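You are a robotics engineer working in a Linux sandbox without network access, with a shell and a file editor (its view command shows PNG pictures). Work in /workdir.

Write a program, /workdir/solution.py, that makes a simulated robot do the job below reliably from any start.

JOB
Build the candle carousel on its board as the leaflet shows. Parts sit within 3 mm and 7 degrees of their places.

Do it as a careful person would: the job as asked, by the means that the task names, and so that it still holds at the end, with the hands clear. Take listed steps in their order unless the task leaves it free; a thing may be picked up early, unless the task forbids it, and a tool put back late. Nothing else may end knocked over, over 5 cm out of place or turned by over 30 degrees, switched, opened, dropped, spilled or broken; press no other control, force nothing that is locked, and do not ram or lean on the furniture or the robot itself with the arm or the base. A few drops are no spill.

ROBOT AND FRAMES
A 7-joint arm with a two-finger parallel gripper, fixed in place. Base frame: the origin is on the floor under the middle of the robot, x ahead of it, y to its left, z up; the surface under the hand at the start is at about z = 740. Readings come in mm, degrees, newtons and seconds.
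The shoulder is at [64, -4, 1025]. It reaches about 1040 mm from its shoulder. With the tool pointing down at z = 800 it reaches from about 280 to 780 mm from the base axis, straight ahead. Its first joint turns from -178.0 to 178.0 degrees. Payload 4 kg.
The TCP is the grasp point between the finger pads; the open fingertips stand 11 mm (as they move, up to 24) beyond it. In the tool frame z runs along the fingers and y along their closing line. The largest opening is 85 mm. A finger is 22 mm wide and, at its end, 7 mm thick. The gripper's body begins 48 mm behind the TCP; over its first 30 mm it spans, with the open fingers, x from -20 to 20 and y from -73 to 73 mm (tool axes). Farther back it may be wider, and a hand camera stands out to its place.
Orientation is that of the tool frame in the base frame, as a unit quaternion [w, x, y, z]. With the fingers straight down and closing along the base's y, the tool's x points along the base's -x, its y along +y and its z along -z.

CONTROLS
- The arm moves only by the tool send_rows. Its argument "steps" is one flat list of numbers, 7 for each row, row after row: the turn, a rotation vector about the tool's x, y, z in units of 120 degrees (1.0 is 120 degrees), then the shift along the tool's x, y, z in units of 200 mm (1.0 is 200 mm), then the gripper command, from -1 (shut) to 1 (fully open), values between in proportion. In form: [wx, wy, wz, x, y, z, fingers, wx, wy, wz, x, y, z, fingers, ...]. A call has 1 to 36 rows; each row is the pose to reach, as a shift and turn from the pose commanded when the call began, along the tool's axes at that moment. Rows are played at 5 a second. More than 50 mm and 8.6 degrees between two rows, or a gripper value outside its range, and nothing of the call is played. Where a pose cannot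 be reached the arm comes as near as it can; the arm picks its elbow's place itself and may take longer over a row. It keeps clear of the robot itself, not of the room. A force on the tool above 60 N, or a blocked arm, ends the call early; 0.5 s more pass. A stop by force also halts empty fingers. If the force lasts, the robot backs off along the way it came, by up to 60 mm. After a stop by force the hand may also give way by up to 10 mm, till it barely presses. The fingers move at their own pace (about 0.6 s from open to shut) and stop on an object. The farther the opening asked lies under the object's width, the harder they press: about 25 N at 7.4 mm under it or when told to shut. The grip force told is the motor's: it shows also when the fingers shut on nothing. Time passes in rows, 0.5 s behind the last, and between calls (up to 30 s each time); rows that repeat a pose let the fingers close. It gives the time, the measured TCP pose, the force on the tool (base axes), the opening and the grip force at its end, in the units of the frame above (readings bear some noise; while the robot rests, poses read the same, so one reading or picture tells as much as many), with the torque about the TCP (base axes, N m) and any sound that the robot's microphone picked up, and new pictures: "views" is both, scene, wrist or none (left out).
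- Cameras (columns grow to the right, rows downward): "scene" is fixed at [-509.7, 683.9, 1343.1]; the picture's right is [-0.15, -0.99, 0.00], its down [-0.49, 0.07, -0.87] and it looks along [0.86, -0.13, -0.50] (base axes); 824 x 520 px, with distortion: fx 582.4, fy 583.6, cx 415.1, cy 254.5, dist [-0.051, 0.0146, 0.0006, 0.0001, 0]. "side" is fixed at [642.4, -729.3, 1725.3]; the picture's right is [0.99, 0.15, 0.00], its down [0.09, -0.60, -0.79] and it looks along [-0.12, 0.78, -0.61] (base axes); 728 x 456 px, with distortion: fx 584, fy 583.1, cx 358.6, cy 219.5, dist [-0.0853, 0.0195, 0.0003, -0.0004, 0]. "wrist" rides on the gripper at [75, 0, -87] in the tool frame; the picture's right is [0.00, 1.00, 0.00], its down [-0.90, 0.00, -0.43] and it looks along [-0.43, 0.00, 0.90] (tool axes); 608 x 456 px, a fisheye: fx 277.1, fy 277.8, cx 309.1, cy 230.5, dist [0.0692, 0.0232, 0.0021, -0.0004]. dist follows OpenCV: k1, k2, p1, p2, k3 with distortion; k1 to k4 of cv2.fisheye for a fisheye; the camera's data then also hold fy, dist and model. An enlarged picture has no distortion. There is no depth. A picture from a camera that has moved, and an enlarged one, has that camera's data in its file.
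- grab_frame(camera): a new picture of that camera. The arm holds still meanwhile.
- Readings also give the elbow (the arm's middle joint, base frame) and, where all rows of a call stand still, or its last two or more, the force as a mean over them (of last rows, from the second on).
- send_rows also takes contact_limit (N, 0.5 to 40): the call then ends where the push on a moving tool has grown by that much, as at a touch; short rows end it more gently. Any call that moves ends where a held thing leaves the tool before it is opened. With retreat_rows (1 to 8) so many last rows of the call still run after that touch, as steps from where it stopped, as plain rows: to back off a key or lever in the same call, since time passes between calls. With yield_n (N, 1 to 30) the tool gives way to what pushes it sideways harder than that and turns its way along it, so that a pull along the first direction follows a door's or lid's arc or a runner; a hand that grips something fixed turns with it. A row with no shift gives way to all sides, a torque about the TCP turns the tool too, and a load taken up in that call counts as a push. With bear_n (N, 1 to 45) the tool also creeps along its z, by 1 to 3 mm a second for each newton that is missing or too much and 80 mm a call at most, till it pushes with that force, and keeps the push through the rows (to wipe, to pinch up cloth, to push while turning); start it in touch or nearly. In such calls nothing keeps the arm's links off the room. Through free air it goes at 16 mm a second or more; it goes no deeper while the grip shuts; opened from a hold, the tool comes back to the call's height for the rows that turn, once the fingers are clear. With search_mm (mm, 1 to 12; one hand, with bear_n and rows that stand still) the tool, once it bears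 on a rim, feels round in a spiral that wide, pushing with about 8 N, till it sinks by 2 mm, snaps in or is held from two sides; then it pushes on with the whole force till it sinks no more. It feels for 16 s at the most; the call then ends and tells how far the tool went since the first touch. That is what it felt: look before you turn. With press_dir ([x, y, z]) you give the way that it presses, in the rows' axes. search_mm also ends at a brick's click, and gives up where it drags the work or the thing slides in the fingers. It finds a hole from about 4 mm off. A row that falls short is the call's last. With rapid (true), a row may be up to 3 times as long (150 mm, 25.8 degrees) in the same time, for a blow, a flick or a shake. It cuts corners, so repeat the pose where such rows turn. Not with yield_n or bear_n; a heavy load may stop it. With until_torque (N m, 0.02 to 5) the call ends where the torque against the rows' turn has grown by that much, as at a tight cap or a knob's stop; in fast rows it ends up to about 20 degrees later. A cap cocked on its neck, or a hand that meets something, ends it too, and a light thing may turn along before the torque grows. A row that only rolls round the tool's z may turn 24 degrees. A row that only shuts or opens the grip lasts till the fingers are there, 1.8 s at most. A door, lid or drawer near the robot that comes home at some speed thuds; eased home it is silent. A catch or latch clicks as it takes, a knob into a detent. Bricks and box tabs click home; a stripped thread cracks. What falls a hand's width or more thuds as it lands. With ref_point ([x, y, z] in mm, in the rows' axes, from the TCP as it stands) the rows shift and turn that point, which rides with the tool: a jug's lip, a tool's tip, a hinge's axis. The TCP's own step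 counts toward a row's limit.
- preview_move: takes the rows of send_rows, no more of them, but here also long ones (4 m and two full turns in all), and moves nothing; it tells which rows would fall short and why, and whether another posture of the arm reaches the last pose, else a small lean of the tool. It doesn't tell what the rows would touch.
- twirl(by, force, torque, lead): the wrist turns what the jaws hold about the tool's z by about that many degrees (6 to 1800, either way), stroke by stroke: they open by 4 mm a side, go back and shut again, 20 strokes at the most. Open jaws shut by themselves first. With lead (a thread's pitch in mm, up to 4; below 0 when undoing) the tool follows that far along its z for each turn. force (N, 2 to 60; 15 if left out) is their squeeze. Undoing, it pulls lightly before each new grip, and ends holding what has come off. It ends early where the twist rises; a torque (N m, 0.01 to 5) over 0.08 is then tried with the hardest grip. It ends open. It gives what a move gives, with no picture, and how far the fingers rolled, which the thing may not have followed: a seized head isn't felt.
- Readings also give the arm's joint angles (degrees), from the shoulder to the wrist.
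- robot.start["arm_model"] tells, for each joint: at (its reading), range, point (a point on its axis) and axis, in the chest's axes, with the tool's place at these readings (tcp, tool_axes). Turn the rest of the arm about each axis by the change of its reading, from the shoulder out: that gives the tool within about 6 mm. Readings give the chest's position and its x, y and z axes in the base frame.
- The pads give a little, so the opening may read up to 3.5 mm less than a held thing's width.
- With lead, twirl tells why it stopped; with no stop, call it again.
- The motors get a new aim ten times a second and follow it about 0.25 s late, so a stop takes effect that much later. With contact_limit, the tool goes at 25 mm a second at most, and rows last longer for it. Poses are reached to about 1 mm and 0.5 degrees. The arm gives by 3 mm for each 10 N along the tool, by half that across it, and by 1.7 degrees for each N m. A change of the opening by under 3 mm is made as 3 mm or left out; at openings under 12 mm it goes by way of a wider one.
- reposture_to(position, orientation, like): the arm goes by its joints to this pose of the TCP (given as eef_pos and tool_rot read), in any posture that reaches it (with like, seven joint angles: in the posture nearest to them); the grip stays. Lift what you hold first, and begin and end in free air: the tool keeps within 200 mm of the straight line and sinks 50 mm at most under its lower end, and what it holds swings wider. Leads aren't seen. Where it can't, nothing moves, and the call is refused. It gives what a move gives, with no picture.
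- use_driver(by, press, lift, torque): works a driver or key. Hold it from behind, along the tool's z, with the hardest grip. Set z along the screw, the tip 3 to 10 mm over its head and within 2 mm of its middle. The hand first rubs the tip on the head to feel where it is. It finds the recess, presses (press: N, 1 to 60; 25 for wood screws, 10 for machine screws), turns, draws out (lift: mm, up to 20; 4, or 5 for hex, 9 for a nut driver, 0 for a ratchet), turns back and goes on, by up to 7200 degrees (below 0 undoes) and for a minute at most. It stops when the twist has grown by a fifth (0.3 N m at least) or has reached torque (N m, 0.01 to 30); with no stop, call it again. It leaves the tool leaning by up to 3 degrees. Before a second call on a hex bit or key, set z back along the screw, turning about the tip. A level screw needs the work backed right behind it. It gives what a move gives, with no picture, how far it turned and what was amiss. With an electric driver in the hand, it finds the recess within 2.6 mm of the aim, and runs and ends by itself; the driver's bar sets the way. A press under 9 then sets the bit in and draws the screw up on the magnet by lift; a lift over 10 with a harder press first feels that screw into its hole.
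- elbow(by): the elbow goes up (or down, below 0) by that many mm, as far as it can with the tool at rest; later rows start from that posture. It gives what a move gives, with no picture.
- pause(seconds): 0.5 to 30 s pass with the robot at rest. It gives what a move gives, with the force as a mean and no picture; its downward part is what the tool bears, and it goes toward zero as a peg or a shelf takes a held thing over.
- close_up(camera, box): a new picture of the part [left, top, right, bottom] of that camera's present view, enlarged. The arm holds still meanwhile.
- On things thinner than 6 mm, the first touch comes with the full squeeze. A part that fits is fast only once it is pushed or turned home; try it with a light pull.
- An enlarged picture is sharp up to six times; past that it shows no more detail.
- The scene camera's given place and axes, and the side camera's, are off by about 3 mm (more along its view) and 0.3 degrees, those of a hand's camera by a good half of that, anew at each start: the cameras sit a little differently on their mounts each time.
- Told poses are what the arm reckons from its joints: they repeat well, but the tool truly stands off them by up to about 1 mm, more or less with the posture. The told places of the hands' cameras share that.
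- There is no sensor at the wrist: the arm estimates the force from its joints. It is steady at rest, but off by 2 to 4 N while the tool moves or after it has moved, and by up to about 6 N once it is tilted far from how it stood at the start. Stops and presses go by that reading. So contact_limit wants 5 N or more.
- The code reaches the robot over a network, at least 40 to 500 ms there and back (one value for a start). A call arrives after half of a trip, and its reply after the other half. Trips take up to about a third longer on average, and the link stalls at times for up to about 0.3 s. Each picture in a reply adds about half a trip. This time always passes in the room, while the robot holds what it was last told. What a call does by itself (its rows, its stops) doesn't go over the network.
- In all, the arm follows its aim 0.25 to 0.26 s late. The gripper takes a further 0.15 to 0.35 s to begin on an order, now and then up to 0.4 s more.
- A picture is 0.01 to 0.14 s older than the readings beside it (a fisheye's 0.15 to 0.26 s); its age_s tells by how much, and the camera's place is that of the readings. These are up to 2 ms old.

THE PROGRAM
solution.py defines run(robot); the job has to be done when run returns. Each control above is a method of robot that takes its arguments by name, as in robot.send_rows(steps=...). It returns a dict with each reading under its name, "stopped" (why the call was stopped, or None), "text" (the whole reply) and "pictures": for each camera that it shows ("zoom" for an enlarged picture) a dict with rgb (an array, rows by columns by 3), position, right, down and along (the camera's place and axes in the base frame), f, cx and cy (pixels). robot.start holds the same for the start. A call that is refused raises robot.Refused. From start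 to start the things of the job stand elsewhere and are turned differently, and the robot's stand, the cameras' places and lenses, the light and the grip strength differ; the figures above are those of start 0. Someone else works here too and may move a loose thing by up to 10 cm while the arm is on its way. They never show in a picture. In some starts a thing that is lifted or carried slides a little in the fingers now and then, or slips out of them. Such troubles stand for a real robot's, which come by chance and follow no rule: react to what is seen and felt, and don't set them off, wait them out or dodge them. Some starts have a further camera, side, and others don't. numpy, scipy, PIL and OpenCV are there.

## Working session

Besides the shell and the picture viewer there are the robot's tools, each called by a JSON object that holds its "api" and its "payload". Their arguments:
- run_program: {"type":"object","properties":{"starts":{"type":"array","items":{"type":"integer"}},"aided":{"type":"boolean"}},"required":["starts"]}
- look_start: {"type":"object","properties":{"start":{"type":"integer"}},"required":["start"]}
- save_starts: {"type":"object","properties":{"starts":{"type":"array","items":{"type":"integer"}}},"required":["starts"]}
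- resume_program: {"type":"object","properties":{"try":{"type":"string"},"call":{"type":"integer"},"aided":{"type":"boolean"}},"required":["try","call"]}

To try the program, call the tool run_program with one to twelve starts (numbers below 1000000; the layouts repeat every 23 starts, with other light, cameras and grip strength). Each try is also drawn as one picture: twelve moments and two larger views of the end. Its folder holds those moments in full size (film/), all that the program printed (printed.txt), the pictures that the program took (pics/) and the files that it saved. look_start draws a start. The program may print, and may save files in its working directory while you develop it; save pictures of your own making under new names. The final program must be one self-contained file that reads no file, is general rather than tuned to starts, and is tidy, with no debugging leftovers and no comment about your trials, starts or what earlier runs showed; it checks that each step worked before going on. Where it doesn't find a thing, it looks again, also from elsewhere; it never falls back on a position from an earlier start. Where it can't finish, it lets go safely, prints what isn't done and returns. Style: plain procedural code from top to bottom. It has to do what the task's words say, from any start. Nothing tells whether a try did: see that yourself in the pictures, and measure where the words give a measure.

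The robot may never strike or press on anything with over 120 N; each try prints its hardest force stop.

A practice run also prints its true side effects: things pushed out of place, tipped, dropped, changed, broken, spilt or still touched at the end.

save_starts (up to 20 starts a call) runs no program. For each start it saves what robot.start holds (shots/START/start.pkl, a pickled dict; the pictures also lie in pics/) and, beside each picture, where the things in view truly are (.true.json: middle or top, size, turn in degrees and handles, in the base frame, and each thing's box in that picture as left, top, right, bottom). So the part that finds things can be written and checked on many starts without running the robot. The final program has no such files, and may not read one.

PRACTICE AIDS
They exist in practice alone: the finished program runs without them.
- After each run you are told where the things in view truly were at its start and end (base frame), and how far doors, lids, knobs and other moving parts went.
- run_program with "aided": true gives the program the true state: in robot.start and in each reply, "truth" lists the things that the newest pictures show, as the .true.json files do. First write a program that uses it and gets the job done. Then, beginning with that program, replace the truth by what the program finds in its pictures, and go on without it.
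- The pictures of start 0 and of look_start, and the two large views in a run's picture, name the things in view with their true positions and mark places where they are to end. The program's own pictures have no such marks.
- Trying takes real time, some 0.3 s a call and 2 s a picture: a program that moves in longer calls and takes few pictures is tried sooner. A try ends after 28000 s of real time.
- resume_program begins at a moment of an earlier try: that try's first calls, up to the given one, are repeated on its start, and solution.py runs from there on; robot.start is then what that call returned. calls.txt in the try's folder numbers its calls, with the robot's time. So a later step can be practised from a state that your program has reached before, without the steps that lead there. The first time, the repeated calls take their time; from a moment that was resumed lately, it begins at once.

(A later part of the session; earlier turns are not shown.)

{"api": "run_program", "payload": {"starts": [20,21,22,95,97,99,101,103,105,107,109,111]}}

```text
start 20: the program ran to its end; ended at 976 s after 420 calls; force stops 0; side effects: none; picture: runs/017_start20/film.png
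truly, at the start (base frame, mm): carousel tealight middle [135.0, 583.0, 761.0], turned 159.0 degrees; carousel tealight middle [19.0, 514.0, 755.0], turned -43.0 degrees; carousel tealight middle [240.0, 443.0, 761.0], turned -144.0 degrees; carousel tealight middle [121.0, 432.0, 761.0], turned -65.0 degrees; carousel post middle [587.0, 361.0, 832.0], turned -45.0 degrees; carousel post middle [633.0, 315.0, 832.0], turned -45.0 degrees; carousel turntable middle [532.0, 180.0, 776.0], turned 55.0 degrees; little tree middle [688.0, 69.0, 751.0], turned 68.0 degrees; little tree middle [607.0, 400.0, 789.0], turned 94.0 degrees; little tree middle [540.0, 45.0, 789.0], turned -80.0 degrees; carousel beam middle [463.0, 216.0, 757.0], turned 45.0 degrees; carousel spindle middle [697.0, 310.0, 764.0], turned -131.0 degrees; carousel hub middle [223.0, 520.0, 778.0], turned -45.0 degrees; carousel vane middle [193.0, 709.0, 768.0], turned 45.0 degrees; carousel vane middle [225.0, 677.0, 768.0], turned 45.0 degrees; carousel vane middle [258.0, 644.0, 768.0], turned 45.0 degrees
truly, at the end (base frame, mm): carousel tealight middle [314.0, 399.0, 773.0], turned 169.0 degrees; carousel tealight middle [384.0, 329.0, 773.0], turned -42.0 degrees; carousel tealight middle [455.0, 399.0, 773.0], turned 135.0 degrees; carousel tealight middle [385.0, 470.0, 773.0], turned -52.0 degrees; carousel post middle [431.0, 353.0, 828.0], turned -37.0 degrees; carousel post middle [338.0, 446.0, 828.0], turned -7.0 degrees; carousel turntable middle [385.0, 400.0, 782.0], turned 73.0 degrees; little tree middle [415.0, 391.0, 813.0], turned 151.0 degrees; little tree middle [378.0, 430.0, 813.0], turned 64.0 degrees; little tree middle [363.0, 378.0, 813.0], turned -31.0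 degrees; carousel beam middle [384.0, 400.0, 891.0], turned 135.0 degrees; carousel spindle middle [862.0, 315.0, 752.0], turned -54.0 degrees; carousel hub middle [223.0, 520.0, 778.0], turned -45.0 degrees; carousel vane middle [193.0, 709.0, 768.0], turned 45.0 degrees; carousel vane middle [225.0, 677.0, 768.0], turned 45.0 degrees; carousel vane middle [258.0, 644.0, 768.0], turned 45.0 degrees
At 107 s: the tealight is not seen where it was.
At 116 s: the tealight is not where it was seen.
At 644 s: the spindle is not where it was seen.
At 671 s: the hand can't get at the spindle.
At 687 s: the hand can't get at the spindle.
At 701 s: the hand can't get at the spindle.
At 715 s: the hand can't get at the spindle.
At 729 s: the hand can't get at the spindle.
At 742 s: the hand can't get at the spindle.
At 756 s: the hand can't get at the spindle.
At 769 s: the hand can't get at the spindle.
At 782 s: the hand can't get at the spindle.
At 794 s: the hand can't get at the spindle.
At 807 s: the hand can't get at the spindle.
At 820 s: the hand can't get at the spindle.
At 833 s: the hand can't get at the spindle.
At 846 s: the hand can't get at the spindle.
At 859 s: the hand can't get at the spindle.
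At 871 s: the hand can't get at the spindle.
At 885 s: the hand can't get at the spindle.
At 897 s: the hand can't get at the spindle.
At 910 s: the hand can't get at the spindle.
At 923 s: the hand can't get at the spindle.
At 936 s: the hand can't get at the spindle.
At 950 s: the hand can't get at the spindle.
At 964 s: the hand can't get at the spindle.
Not done: spindle, hub, vane, vane, vane, vane, vane, vane

start 21: the program ran to its end; ended at 1343 s after 547 calls; force stops 0; side effects: none; picture: runs/017_start21/film.png
truly, at the start (base frame, mm): carousel tealight middle [450.0, 349.0, 761.0], turned -168.0 degrees; carousel tealight middle [572.0, 284.0, 761.0], turned -21.0 degrees; carousel tealight middle [450.0, 75.0, 761.0], turned -24.0 degrees; carousel tealight middle [430.0, 146.0, 757.0], turned 134.0 degrees; carousel post middle [720.0, -160.0, 832.0], turned -90.0 degrees; carousel post middle [720.0, -225.0, 832.0], turned -90.0 degrees; carousel turntable middle [555.0, -353.0, 775.0], turned -131.0 degrees; little tree middle [679.0, -309.0, 789.0], turned 155.0 degrees; little tree middle [832.0, -218.0, 752.0], turned 94.0 degrees; little tree middle [554.0, -150.0, 789.0], turned 111.0 degrees; carousel beam middle [453.0, -196.0, 757.0], turned -90.0 degrees; carousel spindle middle [741.0, -313.0, 759.0], turned 132.0 degrees; carousel hub middle [549.0, 175.0, 778.0], turned 23.0 degrees; carousel vane middle [688.0, 365.0, 768.0], turned 0.0 degrees; carousel vane middle [688.0, 319.0, 768.0], turned 0.0 degrees; carousel vane middle [688.0, 273.0, 768.0], turned 0.0 degrees
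truly, at the end (base frame, mm): carousel tealight middle [555.0, -40.0, 773.0], turned -168.0 degrees; carousel tealight middle [556.0, 60.0, 773.0], turned -6.0 degrees; carousel tealight middle [656.0, -40.0, 773.0], turned -74.0 degrees; carousel tealight middle [656.0, 61.0, 773.0], turned 64.0 degrees; carousel post middle [606.0, -56.0, 828.0], turned -71.0 degrees; carousel post middle [605.0, 76.0, 828.0], turned 33.0 degrees; carousel turntable middle [606.0, 10.0, 782.0], turned -90.0 degrees; little tree middle [575.0, 10.0, 813.0], turned -180.0 degrees; little tree middle [621.0, -17.0, 813.0], turned 138.0 degrees; little tree middle [621.0, 37.0, 813.0], turned 171.0 degrees; carousel beam middle [606.0, 10.0, 890.0], turned 90.0 degrees; carousel spindle middle [606.0, 11.0, 875.0], turned 46.0 degrees; carousel hub middle [607.0, 12.0, 962.0], turned 30.0 degrees; carousel vane middle [547.0, -23.0, 952.0], turned -150.0 degrees; carousel vane middle [667.0, 46.0, 951.0], turned 30.0 degrees; carousel vane middle [547.0, 46.0, 952.0], turned 150.0 degrees
At 221 s: the tealight has slipped out of the fingers.
The carousel is built.

start 22: the program ran to its end; ended at 1136 s after 573 calls; force stops 0; side effects: none; picture: runs/017_start22/film.png
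truly, at the start (base frame, mm): carousel tealight middle [17.0, 581.0, 761.0], turned 66.0 degrees; carousel tealight middle [84.0, 633.0, 761.0], turned 19.0 degrees; carousel tealight middle [103.0, 492.0, 761.0], turned -127.0 degrees; carousel tealight middle [143.0, 437.0, 761.0], turned -156.0 degrees; carousel post middle [551.0, 396.0, 832.0], turned -45.0 degrees; carousel post middle [597.0, 350.0, 832.0], turned -45.0 degrees; carousel turntable middle [517.0, 277.0, 775.0], turned 138.0 degrees; little tree middle [658.0, 115.0, 751.0], turned -132.0 degrees; little tree middle [637.0, 203.0, 789.0], turned -81.0 degrees; little tree middle [472.0, 92.0, 789.0], turned 161.0 degrees; carousel beam middle [350.0, 186.0, 753.0], turned 140.0 degrees; carousel spindle middle [393.0, 249.0, 768.0], turned 132.0 degrees; carousel hub middle [248.0, 322.0, 778.0], turned -128.0 degrees; carousel vane middle [157.0, 745.0, 768.0], turned 45.0 degrees; carousel vane middle [190.0, 712.0, 768.0], turned 45.0 degrees; carousel vane middle [42.0, 521.0, 752.0], turned -143.0 degrees
truly, at the end (base frame, mm): carousel tealight middle [350.0, 364.0, 773.0], turned 56.0 degrees; carousel tealight middle [278.0, 436.0, 773.0], turned -68.0 degrees; carousel tealight middle [350.0, 506.0, 773.0], turned -123.0 degrees; carousel tealight middle [421.0, 436.0, 773.0], turned -141.0 degrees; carousel post middle [396.0, 389.0, 828.0], turned -37.0 degrees; carousel post middle [303.0, 482.0, 828.0], turned -16.0 degrees; carousel turntable middle [350.0, 435.0, 782.0], turned 73.0 degrees; little tree middle [379.0, 427.0, 813.0], turned -19.0 degrees; little tree middle [327.0, 414.0, 813.0], turned -48.0 degrees; little tree middle [343.0, 466.0, 813.0], turned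 -120.0 degrees; carousel beam middle [350.0, 436.0, 890.0], turned -45.0 degrees; carousel spindle middle [350.0, 436.0, 875.0], turned 170.0 degrees; carousel hub middle [351.0, 437.0, 962.0], turned -104.0 degrees; carousel vane middle [333.0, 371.0, 952.0], turned -104.0 degrees; carousel vane middle [284.0, 419.0, 952.0], turned -164.0 degrees; carousel vane middle [368.0, 504.0, 951.0], turned 76.0 degrees
At 642 s: the beam sits badly in the fingers.
The carousel is built.

start 95: the program ran to its end; ended at 1259 s after 574 calls; force stops 0; side effects: none; picture: runs/017_start95/film.png
truly, at the start (base frame, mm): carousel tealight middle [357.0, 313.0, 761.0], turned 90.0 degrees; carousel tealight middle [279.0, 317.0, 756.0], turned -36.0 degrees; carousel tealight middle [280.0, 126.0, 757.0], turned 145.0 degrees; carousel tealight middle [279.0, -13.0, 756.0], turned -80.0 degrees; carousel post middle [570.0, -210.0, 832.0], turned -94.0 degrees; carousel post middle [570.0, -275.0, 832.0], turned -90.0 degrees; carousel turntable middle [367.0, -401.0, 776.0], turned 165.0 degrees; little tree middle [522.0, -407.0, 789.0], turned -99.0 degrees; little tree middle [535.0, -303.0, 773.0], turned 68.0 degrees; little tree middle [509.0, -281.0, 769.0], turned -28.0 degrees; carousel beam middle [363.0, -243.0, 757.0], turned 24.0 degrees; carousel spindle middle [585.0, -237.0, 784.0], turned -79.0 degrees; carousel hub middle [425.0, 160.0, 778.0], turned -90.0 degrees; carousel vane middle [538.0, 315.0, 768.0], turned 0.0 degrees; carousel vane middle [538.0, 269.0, 768.0], turned 0.0 degrees; carousel vane middle [430.0, 267.0, 763.0], turned 93.0 degrees
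truly, at the end (base frame, mm): carousel tealight middle [405.0, 10.0, 773.0], turned 1.0 degrees; carousel tealight middle [405.0, -91.0, 773.0], turned -61.0 degrees; carousel tealight middle [505.0, 9.0, 773.0], turned 89.0 degrees; carousel tealight middle [506.0, -91.0, 773.0], turned -80.0 degrees; carousel post middle [455.0, -107.0, 828.0], turned -84.0 degrees; carousel post middle [455.0, 25.0, 828.0], turned -70.0 degrees; carousel turntable middle [455.0, -41.0, 782.0], turned -88.0 degrees; little tree middle [472.0, -67.0, 813.0], turned -83.0 degrees; little tree middle [470.0, -14.0, 813.0], turned -41.0 degrees; little tree middle [424.0, -42.0, 813.0], turned 168.0 degrees; carousel beam middle [455.0, -41.0, 890.0], turned -90.0 degrees; carousel spindle middle [455.0, -41.0, 875.0], turned 2.0 degrees; carousel hub middle [455.0, -41.0, 962.0], turned -90.0 degrees; carousel vane middle [395.0, -76.0, 952.0], turned -150.0 degrees; carousel vane middle [515.0, -6.0, 952.0], turned 30.0 degrees; carousel vane middle [395.0, -7.0, 951.0], turned 150.0 degrees
The carousel is built.

start 97: the program ran to its end; ended at 977 s after 496 calls; force stops 0; side effects: none; picture: runs/017_start97/film.png
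truly, at the start (base frame, mm): carousel tealight middle [385.0, 264.0, 761.0], turned -62.0 degrees; carousel tealight middle [277.0, 326.0, 755.0], turned -117.0 degrees; carousel tealight middle [319.0, -15.0, 761.0], turned -33.0 degrees; carousel tealight middle [352.0, 169.0, 761.0], turned -145.0 degrees; carousel post middle [570.0, -210.0, 832.0], turned -90.0 degrees; carousel post middle [570.0, -275.0, 832.0], turned -90.0 degrees; carousel turntable middle [354.0, -309.0, 776.0], turned 138.0 degrees; little tree middle [515.0, -367.0, 789.0], turned 155.0 degrees; little tree middle [613.0, -207.0, 789.0], turned 16.0 degrees; little tree middle [434.0, -312.0, 768.0], turned 111.0 degrees; carousel beam middle [380.0, -225.0, 757.0], turned 0.0 degrees; carousel spindle middle [461.0, -411.0, 764.0], turned 94.0 degrees; carousel hub middle [429.0, 187.0, 778.0], turned -169.0 degrees; carousel vane middle [538.0, 315.0, 768.0], turned 0.0 degrees; carousel vane middle [538.0, 269.0, 768.0], turned 0.0 degrees; carousel vane middle [538.0, 223.0, 768.0], turned 0.0 degrees
truly, at the end (base frame, mm): carousel tealight middle [405.0, 10.0, 773.0], turned -146.0 degrees; carousel tealight middle [405.0, -90.0, 773.0], turned 151.0 degrees; carousel tealight middle [505.0, -91.0, 773.0], turned -7.0 degrees; carousel tealight middle [505.0, 10.0, 773.0], turned -125.0 degrees; carousel post middle [455.0, -106.0, 828.0], turned -87.0 degrees; carousel post middle [455.0, 26.0, 828.0], turned -61.0 degrees; carousel turntable middle [455.0, -40.0, 782.0], turned 151.0 degrees; little tree middle [424.0, -41.0, 813.0], turned -164.0 degrees; little tree middle [470.0, -13.0, 813.0], turned 66.0 degrees; little tree middle [471.0, -67.0, 813.0], turned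 -131.0 degrees; carousel beam middle [455.0, -40.0, 890.0], turned -90.0 degrees; carousel spindle middle [456.0, -40.0, 875.0], turned 171.0 degrees; carousel hub middle [456.0, -40.0, 962.0], turned 149.0 degrees; carousel vane middle [396.0, -74.0, 952.0], turned -151.0 degrees; carousel vane middle [516.0, -7.0, 951.0], turned 29.0 degrees; carousel vane middle [397.0, -5.0, 952.0], turned 149.0 degrees
The carousel is built.

start 99: the program ran to its end; ended at 1118 s after 529 calls; force stops 0; side effects: none; picture: runs/017_start99/film.png
truly, at the start (base frame, mm): carousel tealight middle [147.0, 522.0, 761.0], turned -146.0 degrees; carousel tealight middle [217.0, 477.0, 761.0], turned 172.0 degrees; carousel tealight middle [341.0, 401.0, 761.0], turned 48.0 degrees; carousel tealight middle [268.0, 267.0, 756.0], turned -137.0 degrees; carousel post middle [657.0, 290.0, 832.0], turned -45.0 degrees; carousel post middle [703.0, 244.0, 832.0], turned -45.0 degrees; carousel turntable middle [642.0, 17.0, 776.0], turned 105.0 degrees; little tree middle [844.0, 273.0, 752.0], turned -61.0 degrees; little tree middle [800.0, 169.0, 789.0], turned 55.0 degrees; little tree middle [542.0, 207.0, 789.0], turned 47.0 degrees; carousel beam middle [534.0, 145.0, 757.0], turned 45.0 degrees; carousel spindle middle [589.0, 267.0, 769.0], turned -169.0 degrees; carousel hub middle [250.0, 392.0, 778.0], turned 146.0 degrees; carousel vane middle [263.0, 639.0, 768.0], turned 45.0 degrees; carousel vane middle [296.0, 606.0, 768.0], turned 45.0 degrees; carousel vane middle [328.0, 574.0, 768.0], turned 45.0 degrees
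truly, at the end (base frame, mm): carousel tealight middle [456.0, 258.0, 773.0], turned 132.0 degrees; carousel tealight middle [386.0, 329.0, 773.0], turned 102.0 degrees; carousel tealight middle [527.0, 329.0, 773.0], turned 48.0 degrees; carousel tealight middle [457.0, 400.0, 773.0], turned 164.0 degrees; carousel post middle [503.0, 283.0, 828.0], turned -45.0 degrees; carousel post middle [410.0, 376.0, 828.0], turned -130.0 degrees; carousel turntable middle [457.0, 329.0, 782.0], turned 73.0 degrees; little tree middle [486.0, 320.0, 813.0], turned 87.0 degrees; little tree middle [434.0, 308.0, 813.0], turned -135.0 degrees; little tree middle [450.0, 360.0, 813.0], turned 119.0 degrees; carousel beam middle [457.0, 329.0, 890.0], turned -45.0 degrees; carousel spindle middle [458.0, 329.0, 875.0], turned 168.0 degrees; carousel hub middle [459.0, 329.0, 962.0], turned 135.0 degrees; carousel vane middle [440.0, 262.0, 952.0], turned -105.0 degrees; carousel vane middle [477.0, 395.0, 952.0], turned 75.0 degrees; carousel vane middle [392.0, 311.0, 952.0], turned -165.0 degrees
At 157 s: the tealight sits badly in the fingers.
The carousel is built.

start 101: the program ran to its end; ended at 929 s after 473 calls; force stops 0; side effects: none; picture: runs/017_start101/film.png
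truly, at the start (base frame, mm): carousel tealight middle [52.0, 555.0, 756.0], turned -15.0 degrees; carousel tealight middle [125.0, 530.0, 761.0], turned -156.0 degrees; carousel tealight middle [190.0, 487.0, 761.0], turned 164.0 degrees; carousel tealight middle [258.0, 392.0, 761.0], turned -58.0 degrees; carousel post middle [622.0, 396.0, 832.0], turned -45.0 degrees; carousel post middle [668.0, 350.0, 832.0], turned -45.0 degrees; carousel turntable middle [610.0, 91.0, 775.0], turned 119.0 degrees; little tree middle [525.0, 140.0, 789.0], turned 47.0 degrees; little tree middle [595.0, 250.0, 789.0], turned -92.0 degrees; little tree middle [740.0, 379.0, 777.0], turned -89.0 degrees; carousel beam middle [450.0, 252.0, 757.0], turned 24.0 degrees; carousel spindle middle [705.0, 220.0, 764.0], turned -51.0 degrees; carousel hub middle [272.0, 538.0, 778.0], turned -78.0 degrees; carousel vane middle [228.0, 744.0, 768.0], turned 45.0 degrees; carousel vane middle [261.0, 712.0, 768.0], turned 45.0 degrees; carousel vane middle [293.0, 679.0, 768.0], turned 45.0 degrees
truly, at the end (base frame, mm): carousel tealight middle [421.0, 365.0, 773.0], turned 168.0 degrees; carousel tealight middle [350.0, 435.0, 773.0], turned 119.0 degrees; carousel tealight middle [421.0, 506.0, 773.0], turned 175.0 degrees; carousel tealight middle [491.0, 435.0, 773.0], turned -126.0 degrees; carousel post middle [468.0, 388.0, 828.0], turned 29.0 degrees; carousel post middle [374.0, 482.0, 828.0], turned 145.0 degrees; carousel turntable middle [421.0, 435.0, 782.0], turned -166.0 degrees; little tree middle [413.0, 465.0, 813.0], turned 110.0 degrees; little tree middle [451.0, 426.0, 813.0], turned -99.0 degrees; little tree middle [398.0, 413.0, 813.0], turned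 -178.0 degrees; carousel beam middle [421.0, 435.0, 890.0], turned 135.0 degrees; carousel spindle middle [421.0, 434.0, 875.0], turned 87.0 degrees; carousel hub middle [422.0, 434.0, 962.0], turned -104.0 degrees; carousel vane middle [405.0, 367.0, 951.0], turned -104.0 degrees; carousel vane middle [439.0, 501.0, 952.0], turned 76.0 degrees; carousel vane middle [355.0, 415.0, 952.0], turned -164.0 degrees
The carousel is built.

start 103: the program ran to its end; ended at 1271 s after 564 calls; force stops 0; side effects: none; picture: runs/017_start103/film.png
truly, at the start (base frame, mm): carousel tealight middle [65.0, 601.0, 761.0], turned 123.0 degrees; carousel tealight middle [139.0, 537.0, 761.0], turned 156.0 degrees; carousel tealight middle [281.0, 351.0, 761.0], turned -49.0 degrees; carousel tealight middle [199.0, 470.0, 761.0], turned -156.0 degrees; carousel post middle [622.0, 396.0, 832.0], turned -45.0 degrees; carousel post middle [668.0, 350.0, 832.0], turned -45.0 degrees; carousel turntable middle [549.0, 105.0, 776.0], turned 23.0 degrees; little tree middle [678.0, 299.0, 789.0], turned 139.0 degrees; little tree middle [721.0, 487.0, 751.0], turned 166.0 degrees; little tree middle [740.0, 375.0, 777.0], turned -73.0 degrees; carousel beam middle [465.0, 256.0, 757.0], turned -150.0 degrees; carousel spindle middle [604.0, 223.0, 764.0], turned -151.0 degrees; carousel hub middle [258.0, 555.0, 778.0], turned -45.0 degrees; carousel vane middle [254.0, 773.0, 762.0], turned 83.0 degrees; carousel vane middle [143.0, 662.0, 755.0], turned 146.0 degrees; carousel vane middle [293.0, 679.0, 768.0], turned 45.0 degrees
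truly, at the end (base frame, mm): carousel tealight middle [421.0, 364.0, 773.0], turned 71.0 degrees; carousel tealight middle [350.0, 435.0, 773.0], turned 72.0 degrees; carousel tealight middle [492.0, 435.0, 773.0], turned -23.0 degrees; carousel tealight middle [421.0, 506.0, 773.0], turned -137.0 degrees; carousel post middle [468.0, 389.0, 828.0], turned 168.0 degrees; carousel post middle [374.0, 482.0, 828.0], turned 62.0 degrees; carousel turntable middle [421.0, 435.0, 782.0], turned 77.0 degrees; little tree middle [412.0, 465.0, 813.0], turned -167.0 degrees; little tree middle [451.0, 428.0, 813.0], turned 151.0 degrees; little tree middle [400.0, 412.0, 813.0], turned -53.0 degrees; carousel beam middle [421.0, 435.0, 890.0], turned -45.0 degrees; carousel spindle middle [421.0, 435.0, 875.0], turned 102.0 degrees; carousel hub middle [421.0, 434.0, 962.0], turned -45.0 degrees; carousel vane middle [403.0, 368.0, 951.0], turned -105.0 degrees; carousel vane middle [439.0, 501.0, 952.0], turned 75.0 degrees; carousel vane middle [354.0, 417.0, 952.0], turned -165.0 degrees
At 603 s: the beam has slipped out of the fingers.
At 1076 s: the vane has slipped out of the fingers.
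The carousel is built.

start 105: the program ran to its end; ended at 914 s after 462 calls; force stops 0; side effects: none; picture: runs/017_start105/film.png
truly, at the start (base frame, mm): carousel tealight middle [98.0, 594.0, 761.0], turned -168.0 degrees; carousel tealight middle [62.0, 467.0, 755.0], turned -98.0 degrees; carousel tealight middle [199.0, 427.0, 761.0], turned -35.0 degrees; carousel tealight middle [111.0, 425.0, 756.0], turned 113.0 degrees; carousel post middle [587.0, 361.0, 832.0], turned -45.0 degrees; carousel post middle [633.0, 315.0, 832.0], turned -45.0 degrees; carousel turntable middle [570.0, 31.0, 763.0], turned 163.0 degrees; little tree middle [663.0, 173.0, 789.0], turned 106.0 degrees; little tree middle [444.0, 96.0, 777.0], turned 12.0 degrees; little tree middle [506.0, 327.0, 789.0], turned 150.0 degrees; carousel beam middle [463.0, 216.0, 757.0], turned 45.0 degrees; carousel spindle middle [696.0, 319.0, 759.0], turned -153.0 degrees; carousel hub middle [223.0, 520.0, 778.0], turned -45.0 degrees; carousel vane middle [193.0, 709.0, 768.0], turned 45.0 degrees; carousel vane middle [225.0, 677.0, 768.0], turned 45.0 degrees; carousel vane middle [258.0, 644.0, 768.0], turned 45.0 degrees
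truly, at the end (base frame, mm): carousel tealight middle [385.0, 329.0, 773.0], turned -169.0 degrees; carousel tealight middle [315.0, 399.0, 773.0], turned -131.0 degrees; carousel tealight middle [456.0, 399.0, 773.0], turned -14.0 degrees; carousel tealight middle [386.0, 471.0, 773.0], turned 51.0 degrees; carousel post middle [432.0, 353.0, 828.0], turned -29.0 degrees; carousel post middle [339.0, 446.0, 828.0], turned -16.0 degrees; carousel turntable middle [386.0, 400.0, 782.0], turned -165.0 degrees; little tree middle [364.0, 378.0, 813.0], turned 140.0 degrees; little tree middle [378.0, 430.0, 813.0], turned 92.0 degrees; little tree middle [416.0, 391.0, 813.0], turned 111.0 degrees; carousel beam middle [386.0, 400.0, 890.0], turned 135.0 degrees; carousel spindle middle [386.0, 400.0, 875.0], turned -141.0 degrees; carousel hub middle [387.0, 401.0, 962.0], turned -45.0 degrees; carousel vane middle [369.0, 334.0, 952.0], turned -105.0 degrees; carousel vane middle [404.0, 467.0, 951.0], turned 75.0 degrees; carousel vane middle [320.0, 383.0, 952.0], turned -165.0 degrees
The carousel is built.

start 107: the program ran to its end; ended at 1149 s after 518 calls; force stops 0; side effects: none; picture: runs/017_start107/film.png
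truly, at the start (base frame, mm): carousel tealight middle [72.0, 528.0, 761.0], turned -105.0 degrees; carousel tealight middle [221.0, 310.0, 755.0], turned 31.0 degrees; carousel tealight middle [160.0, 377.0, 756.0], turned 111.0 degrees; carousel tealight middle [215.0, 422.0, 761.0], turned -45.0 degrees; carousel post middle [587.0, 361.0, 832.0], turned -45.0 degrees; carousel post middle [633.0, 315.0, 832.0], turned -45.0 degrees; carousel turntable middle [585.0, 88.0, 776.0], turned 155.0 degrees; little tree middle [507.0, 161.0, 789.0], turned -55.0 degrees; little tree middle [807.0, 306.0, 751.0], turned 123.0 degrees; little tree middle [629.0, 242.0, 789.0], turned 129.0 degrees; carousel beam middle [452.0, 203.0, 757.0], turned 36.0 degrees; carousel spindle middle [669.0, 372.0, 757.0], turned -103.0 degrees; carousel hub middle [223.0, 520.0, 778.0], turned -45.0 degrees; carousel vane middle [193.0, 709.0, 768.0], turned 45.0 degrees; carousel vane middle [225.0, 677.0, 768.0], turned 45.0 degrees; carousel vane middle [124.0, 621.0, 757.0], turned 115.0 degrees
truly, at the end (base frame, mm): carousel tealight middle [385.0, 329.0, 773.0], turned -110.0 degrees; carousel tealight middle [385.0, 471.0, 773.0], turned 0.0 degrees; carousel tealight middle [314.0, 401.0, 773.0], turned 32.0 degrees; carousel tealight middle [456.0, 401.0, 773.0], turned -25.0 degrees; carousel post middle [432.0, 354.0, 828.0], turned -32.0 degrees; carousel post middle [338.0, 447.0, 828.0], turned -18.0 degrees; carousel turntable middle [385.0, 400.0, 782.0], turned -165.0 degrees; little tree middle [377.0, 430.0, 813.0], turned 3.0 degrees; little tree middle [415.0, 392.0, 813.0], turned -106.0 degrees; little tree middle [364.0, 378.0, 813.0], turned 137.0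 degrees; carousel beam middle [385.0, 400.0, 890.0], turned 135.0 degrees; carousel spindle middle [385.0, 400.0, 875.0], turned -75.0 degrees; carousel hub middle [386.0, 399.0, 962.0], turned -45.0 degrees; carousel vane middle [368.0, 333.0, 951.0], turned -105.0 degrees; carousel vane middle [319.0, 382.0, 952.0], turned -165.0 degrees; carousel vane middle [404.0, 466.0, 952.0], turned 75.0 degrees
The carousel is built.

start 109: the program ran to its end; ended at 1502 s after 706 calls; force stops 0; side effects: none; picture: runs/017_start109/film.png
truly, at the start (base frame, mm): carousel tealight middle [28.0, 588.0, 761.0], turned 1.0 degrees; carousel tealight middle [131.0, 578.0, 761.0], turned 162.0 degrees; carousel tealight middle [196.0, 548.0, 761.0], turned -100.0 degrees; carousel tealight middle [162.0, 407.0, 761.0], turned -51.0 degrees; carousel post middle [551.0, 396.0, 832.0], turned -45.0 degrees; carousel post middle [597.0, 350.0, 832.0], turned -45.0 degrees; carousel turntable middle [562.0, 206.0, 776.0], turned 151.0 degrees; little tree middle [457.0, 103.0, 789.0], turned 5.0 degrees; little tree middle [721.0, 407.0, 752.0], turned -55.0 degrees; little tree middle [383.0, 201.0, 789.0], turned 35.0 degrees; carousel beam middle [365.0, 256.0, 757.0], turned 37.0 degrees; carousel spindle middle [471.0, 244.0, 769.0], turned -38.0 degrees; carousel hub middle [226.0, 305.0, 774.0], turned -37.0 degrees; carousel vane middle [157.0, 745.0, 768.0], turned 45.0 degrees; carousel vane middle [190.0, 712.0, 768.0], turned 45.0 degrees; carousel vane middle [222.0, 680.0, 768.0], turned 45.0 degrees
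truly, at the end (base frame, mm): carousel tealight middle [350.0, 365.0, 773.0], turned -5.0 degrees; carousel tealight middle [280.0, 436.0, 773.0], turned 169.0 degrees; carousel tealight middle [350.0, 507.0, 773.0], turned -88.0 degrees; carousel tealight middle [421.0, 436.0, 773.0], turned -36.0 degrees; carousel post middle [397.0, 389.0, 828.0], turned -39.0 degrees; carousel post middle [303.0, 482.0, 828.0], turned -23.0 degrees; carousel turntable middle [350.0, 436.0, 782.0], turned -162.0 degrees; little tree middle [330.0, 413.0, 813.0], turned -59.0 degrees; little tree middle [381.0, 429.0, 813.0], turned 49.0 degrees; little tree middle [341.0, 465.0, 813.0], turned 89.0 degrees; carousel beam middle [351.0, 435.0, 890.0], turned 135.0 degrees; carousel spindle middle [351.0, 435.0, 875.0], turned -167.0 degrees; carousel hub middle [352.0, 435.0, 962.0], turned -105.0 degrees; carousel vane middle [334.0, 368.0, 952.0], turned -105.0 degrees; carousel vane middle [369.0, 502.0, 952.0], turned 75.0 degrees; carousel vane middle [285.0, 417.0, 952.0], turned -165.0 degrees
At 439 s: the tree has slipped out of the fingers.
At 561 s: no room to lay the tree down.
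At 1240 s: the vane has slipped out of the fingers.
The carousel is built.

start 111: the program ran to its end; ended at 1396 s after 648 calls; force stops 0; side effects: none; picture: runs/017_start111/film.png
truly, at the start (base frame, mm): carousel tealight middle [127.0, 475.0, 755.0], turned -108.0 degrees; carousel tealight middle [175.0, 516.0, 761.0], turned -31.0 degrees; carousel tealight middle [221.0, 458.0, 761.0], turned 164.0 degrees; carousel tealight middle [277.0, 392.0, 761.0], turned 66.0 degrees; carousel post middle [657.0, 361.0, 832.0], turned -45.0 degrees; carousel post middle [703.0, 315.0, 832.0], turned -45.0 degrees; carousel turntable middle [590.0, 164.0, 776.0], turned 64.0 degrees; little tree middle [816.0, 310.0, 777.0], turned -6.0 degrees; little tree middle [740.0, 192.0, 789.0], turned 85.0 degrees; little tree middle [784.0, 318.0, 757.0], turned 139.0 degrees; carousel beam middle [533.0, 216.0, 757.0], turned 45.0 degrees; carousel spindle middle [614.0, 302.0, 767.0], turned -9.0 degrees; carousel hub middle [293.0, 520.0, 778.0], turned -45.0 degrees; carousel vane middle [263.0, 709.0, 768.0], turned 45.0 degrees; carousel vane middle [332.0, 647.0, 763.0], turned 169.0 degrees; carousel vane middle [168.0, 588.0, 763.0], turned -128.0 degrees
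truly, at the end (base frame, mm): carousel tealight middle [455.0, 329.0, 773.0], turned -142.0 degrees; carousel tealight middle [385.0, 400.0, 773.0], turned -120.0 degrees; carousel tealight middle [456.0, 471.0, 773.0], turned 178.0 degrees; carousel tealight middle [527.0, 400.0, 773.0], turned 11.0 degrees; carousel post middle [502.0, 353.0, 828.0], turned 172.0 degrees; carousel post middle [409.0, 447.0, 828.0], turned -177.0 degrees; carousel turntable middle [456.0, 400.0, 782.0], turned 76.0 degrees; little tree middle [448.0, 429.0, 813.0], turned -116.0 degrees; little tree middle [486.0, 392.0, 813.0], turned 87.0 degrees; little tree middle [435.0, 377.0, 813.0], turned 136.0 degrees; carousel beam middle [456.0, 399.0, 890.0], turned 135.0 degrees; carousel spindle middle [456.0, 399.0, 875.0], turned 138.0 degrees; carousel hub middle [455.0, 399.0, 962.0], turned -45.0 degrees; carousel vane middle [473.0, 465.0, 952.0], turned 75.0 degrees; carousel vane middle [437.0, 332.0, 951.0], turned -105.0 degrees; carousel vane middle [388.0, 381.0, 951.0], turned -165.0 degrees
At 992 s: the fingers missed the vane.
At 1076 s: no room to lay the vane down.
The carousel is built.
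```

```bash
cd /workdir; dev/tl 017_start20 400 | head -52 | tail -36; grep -E "^found spindle|not in its" runs/017_start20/log.txt | cut -c1-200; ls runs/017_start20/film
```

```text
plan tealight 0.81 (0.56, 0.01, 0.25) 0.13 0.02
insert tealight (0.0, 0.0) height -0.12 force [-0.3, 1.1, 4.6] side [0.2 -0.09]
inspect tealight [-339.73 -177.75 -14.25] tilt 24.13 score 0.91 0.93 #25
plan tealight 1.47 (1.14, 0.16, 0.17) 10.35 15.0
insert tealight (0.0, 0.0) height -0.06 force [-1.5, 1.0, 1.1] side [-0.17 0.57]
inspect turntable [259.51 -51.33 8. ] tilt 19.45 score 0.86 0.87 #31
not in its place spindle [285.24 158.11 -4.95] -1
plan turntable 0.52 (0.26, 0.25, 0.01) 19.45 0.02
insert turntable (0.0, 0.0) height -0.42 force [-1.1, 0.3, 3.0] side [0.22 -0.21]
inspect tree [447.97 -20.3 -17.99] tilt 97.18 score 0.88 0.87 #38
plan tree 6.69 (0.76, 0.12, 5.81) 7.18 6.45
laid tree 1.2
inspect tree [-265.52 -126.29 -6.19] tilt 97.21 score 0.87 0.86 #42
plan tree 4.4 (1.22, 1.11, 2.07) 37.21 60.1
insert tree (0.0, 0.0) height -1.51 force [0.7, 4.6, -0.5] side [0.73 -0.14]
inspect tree [156.05 157.27 19.77] tilt 0.07 score 0.84 0.82 #49
not in its place spindle [285.24 158.11 -4.95] -1
plan tree 1.2 (0.76, 0.28, 0.17) 15.07 14.99
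insert tree (0.0, 0.0) height -1.83 force [-0.9, 1.3, 1.6] side [0.06 -0.33]
inspect tree [360.37 -141.97 20.02] tilt 0.18 score 0.89 0.88 #56
plan tree 0.78 (0.76, 0.01, 0.01) 0.18 0.2
insert tree (0.0, 0.0) height 2.83 force [-0.5, 1.6, 0.0] side [0.02 -0.17]
insert tree (0.0, 0.0) height -1.88 force [0.2, 2.5, 2.6] side [0.82 -0.3 ]
inspect post [170.09 115.22 62.73] tilt 0.17 score 0.86 0.9 #65
not in its place spindle [285.24 158.11 -4.95] -1
plan post 0.54 (0.53, 0.01, 0.0) 0.17 0.02
insert post (0.0, 0.0) height -0.4 force [-1.4, 2.8, 4.1] side [-0.36 -0.73]
inspect post [235.13 114.93 62.81] tilt 0.13 score 0.85 0.89 #71
not in its place spindle [285.24 158.11 -4.95] -1
plan post 0.54 (0.53, 0.01, 0.0) 0.13 0.02
insert post (0.0, 0.0) height -0.65 force [0.0, 2.2, 1.9] side [-0.44 0.35]
inspect beam [185.12 -75.05 -12.15] tilt 0.12 score 0.95 0.96 #77
plan beam 0.62 (0.4, 0.04, 0.17) 0.12 0.02
insert beam (0.0, 0.0) height -0.04 force [0.8, 3.1, 2.9] side [-0.16 0.25]
inspect spindle [284.95 158.93 -3.42] tilt 82.14 score 0.0 0.07 #84
TROUBLE the spindle is not where it was seen #85
found spindle False []
found spindle True [(array([285., 158.,  -5.]), np.float64(0.57)), (array([433., 254., -17.]), np.float64(0.46))]
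found spindle True []
not in its place spindle [285.24 158.11  -4.95] -1
found spindle True []
not in its place spindle [285.24 158.11  -4.95] -1
found spindle True []
not in its place spindle [285.24 158.11  -4.95] -1
found spindle True []
not in its place spindle [285.24 158.11  -4.95] -1
found spindle True []
found spindle True [(array([397., 277., -17.]), np.float64(0.71))]
00_0s.png
01_28s.png
02_94s.png
03_128s.png
04_181s.png
05_228s.png
06_319s.png
07_395s.png
08_543s.png
09_681s.png
10_905s.png
11_976s.png
```

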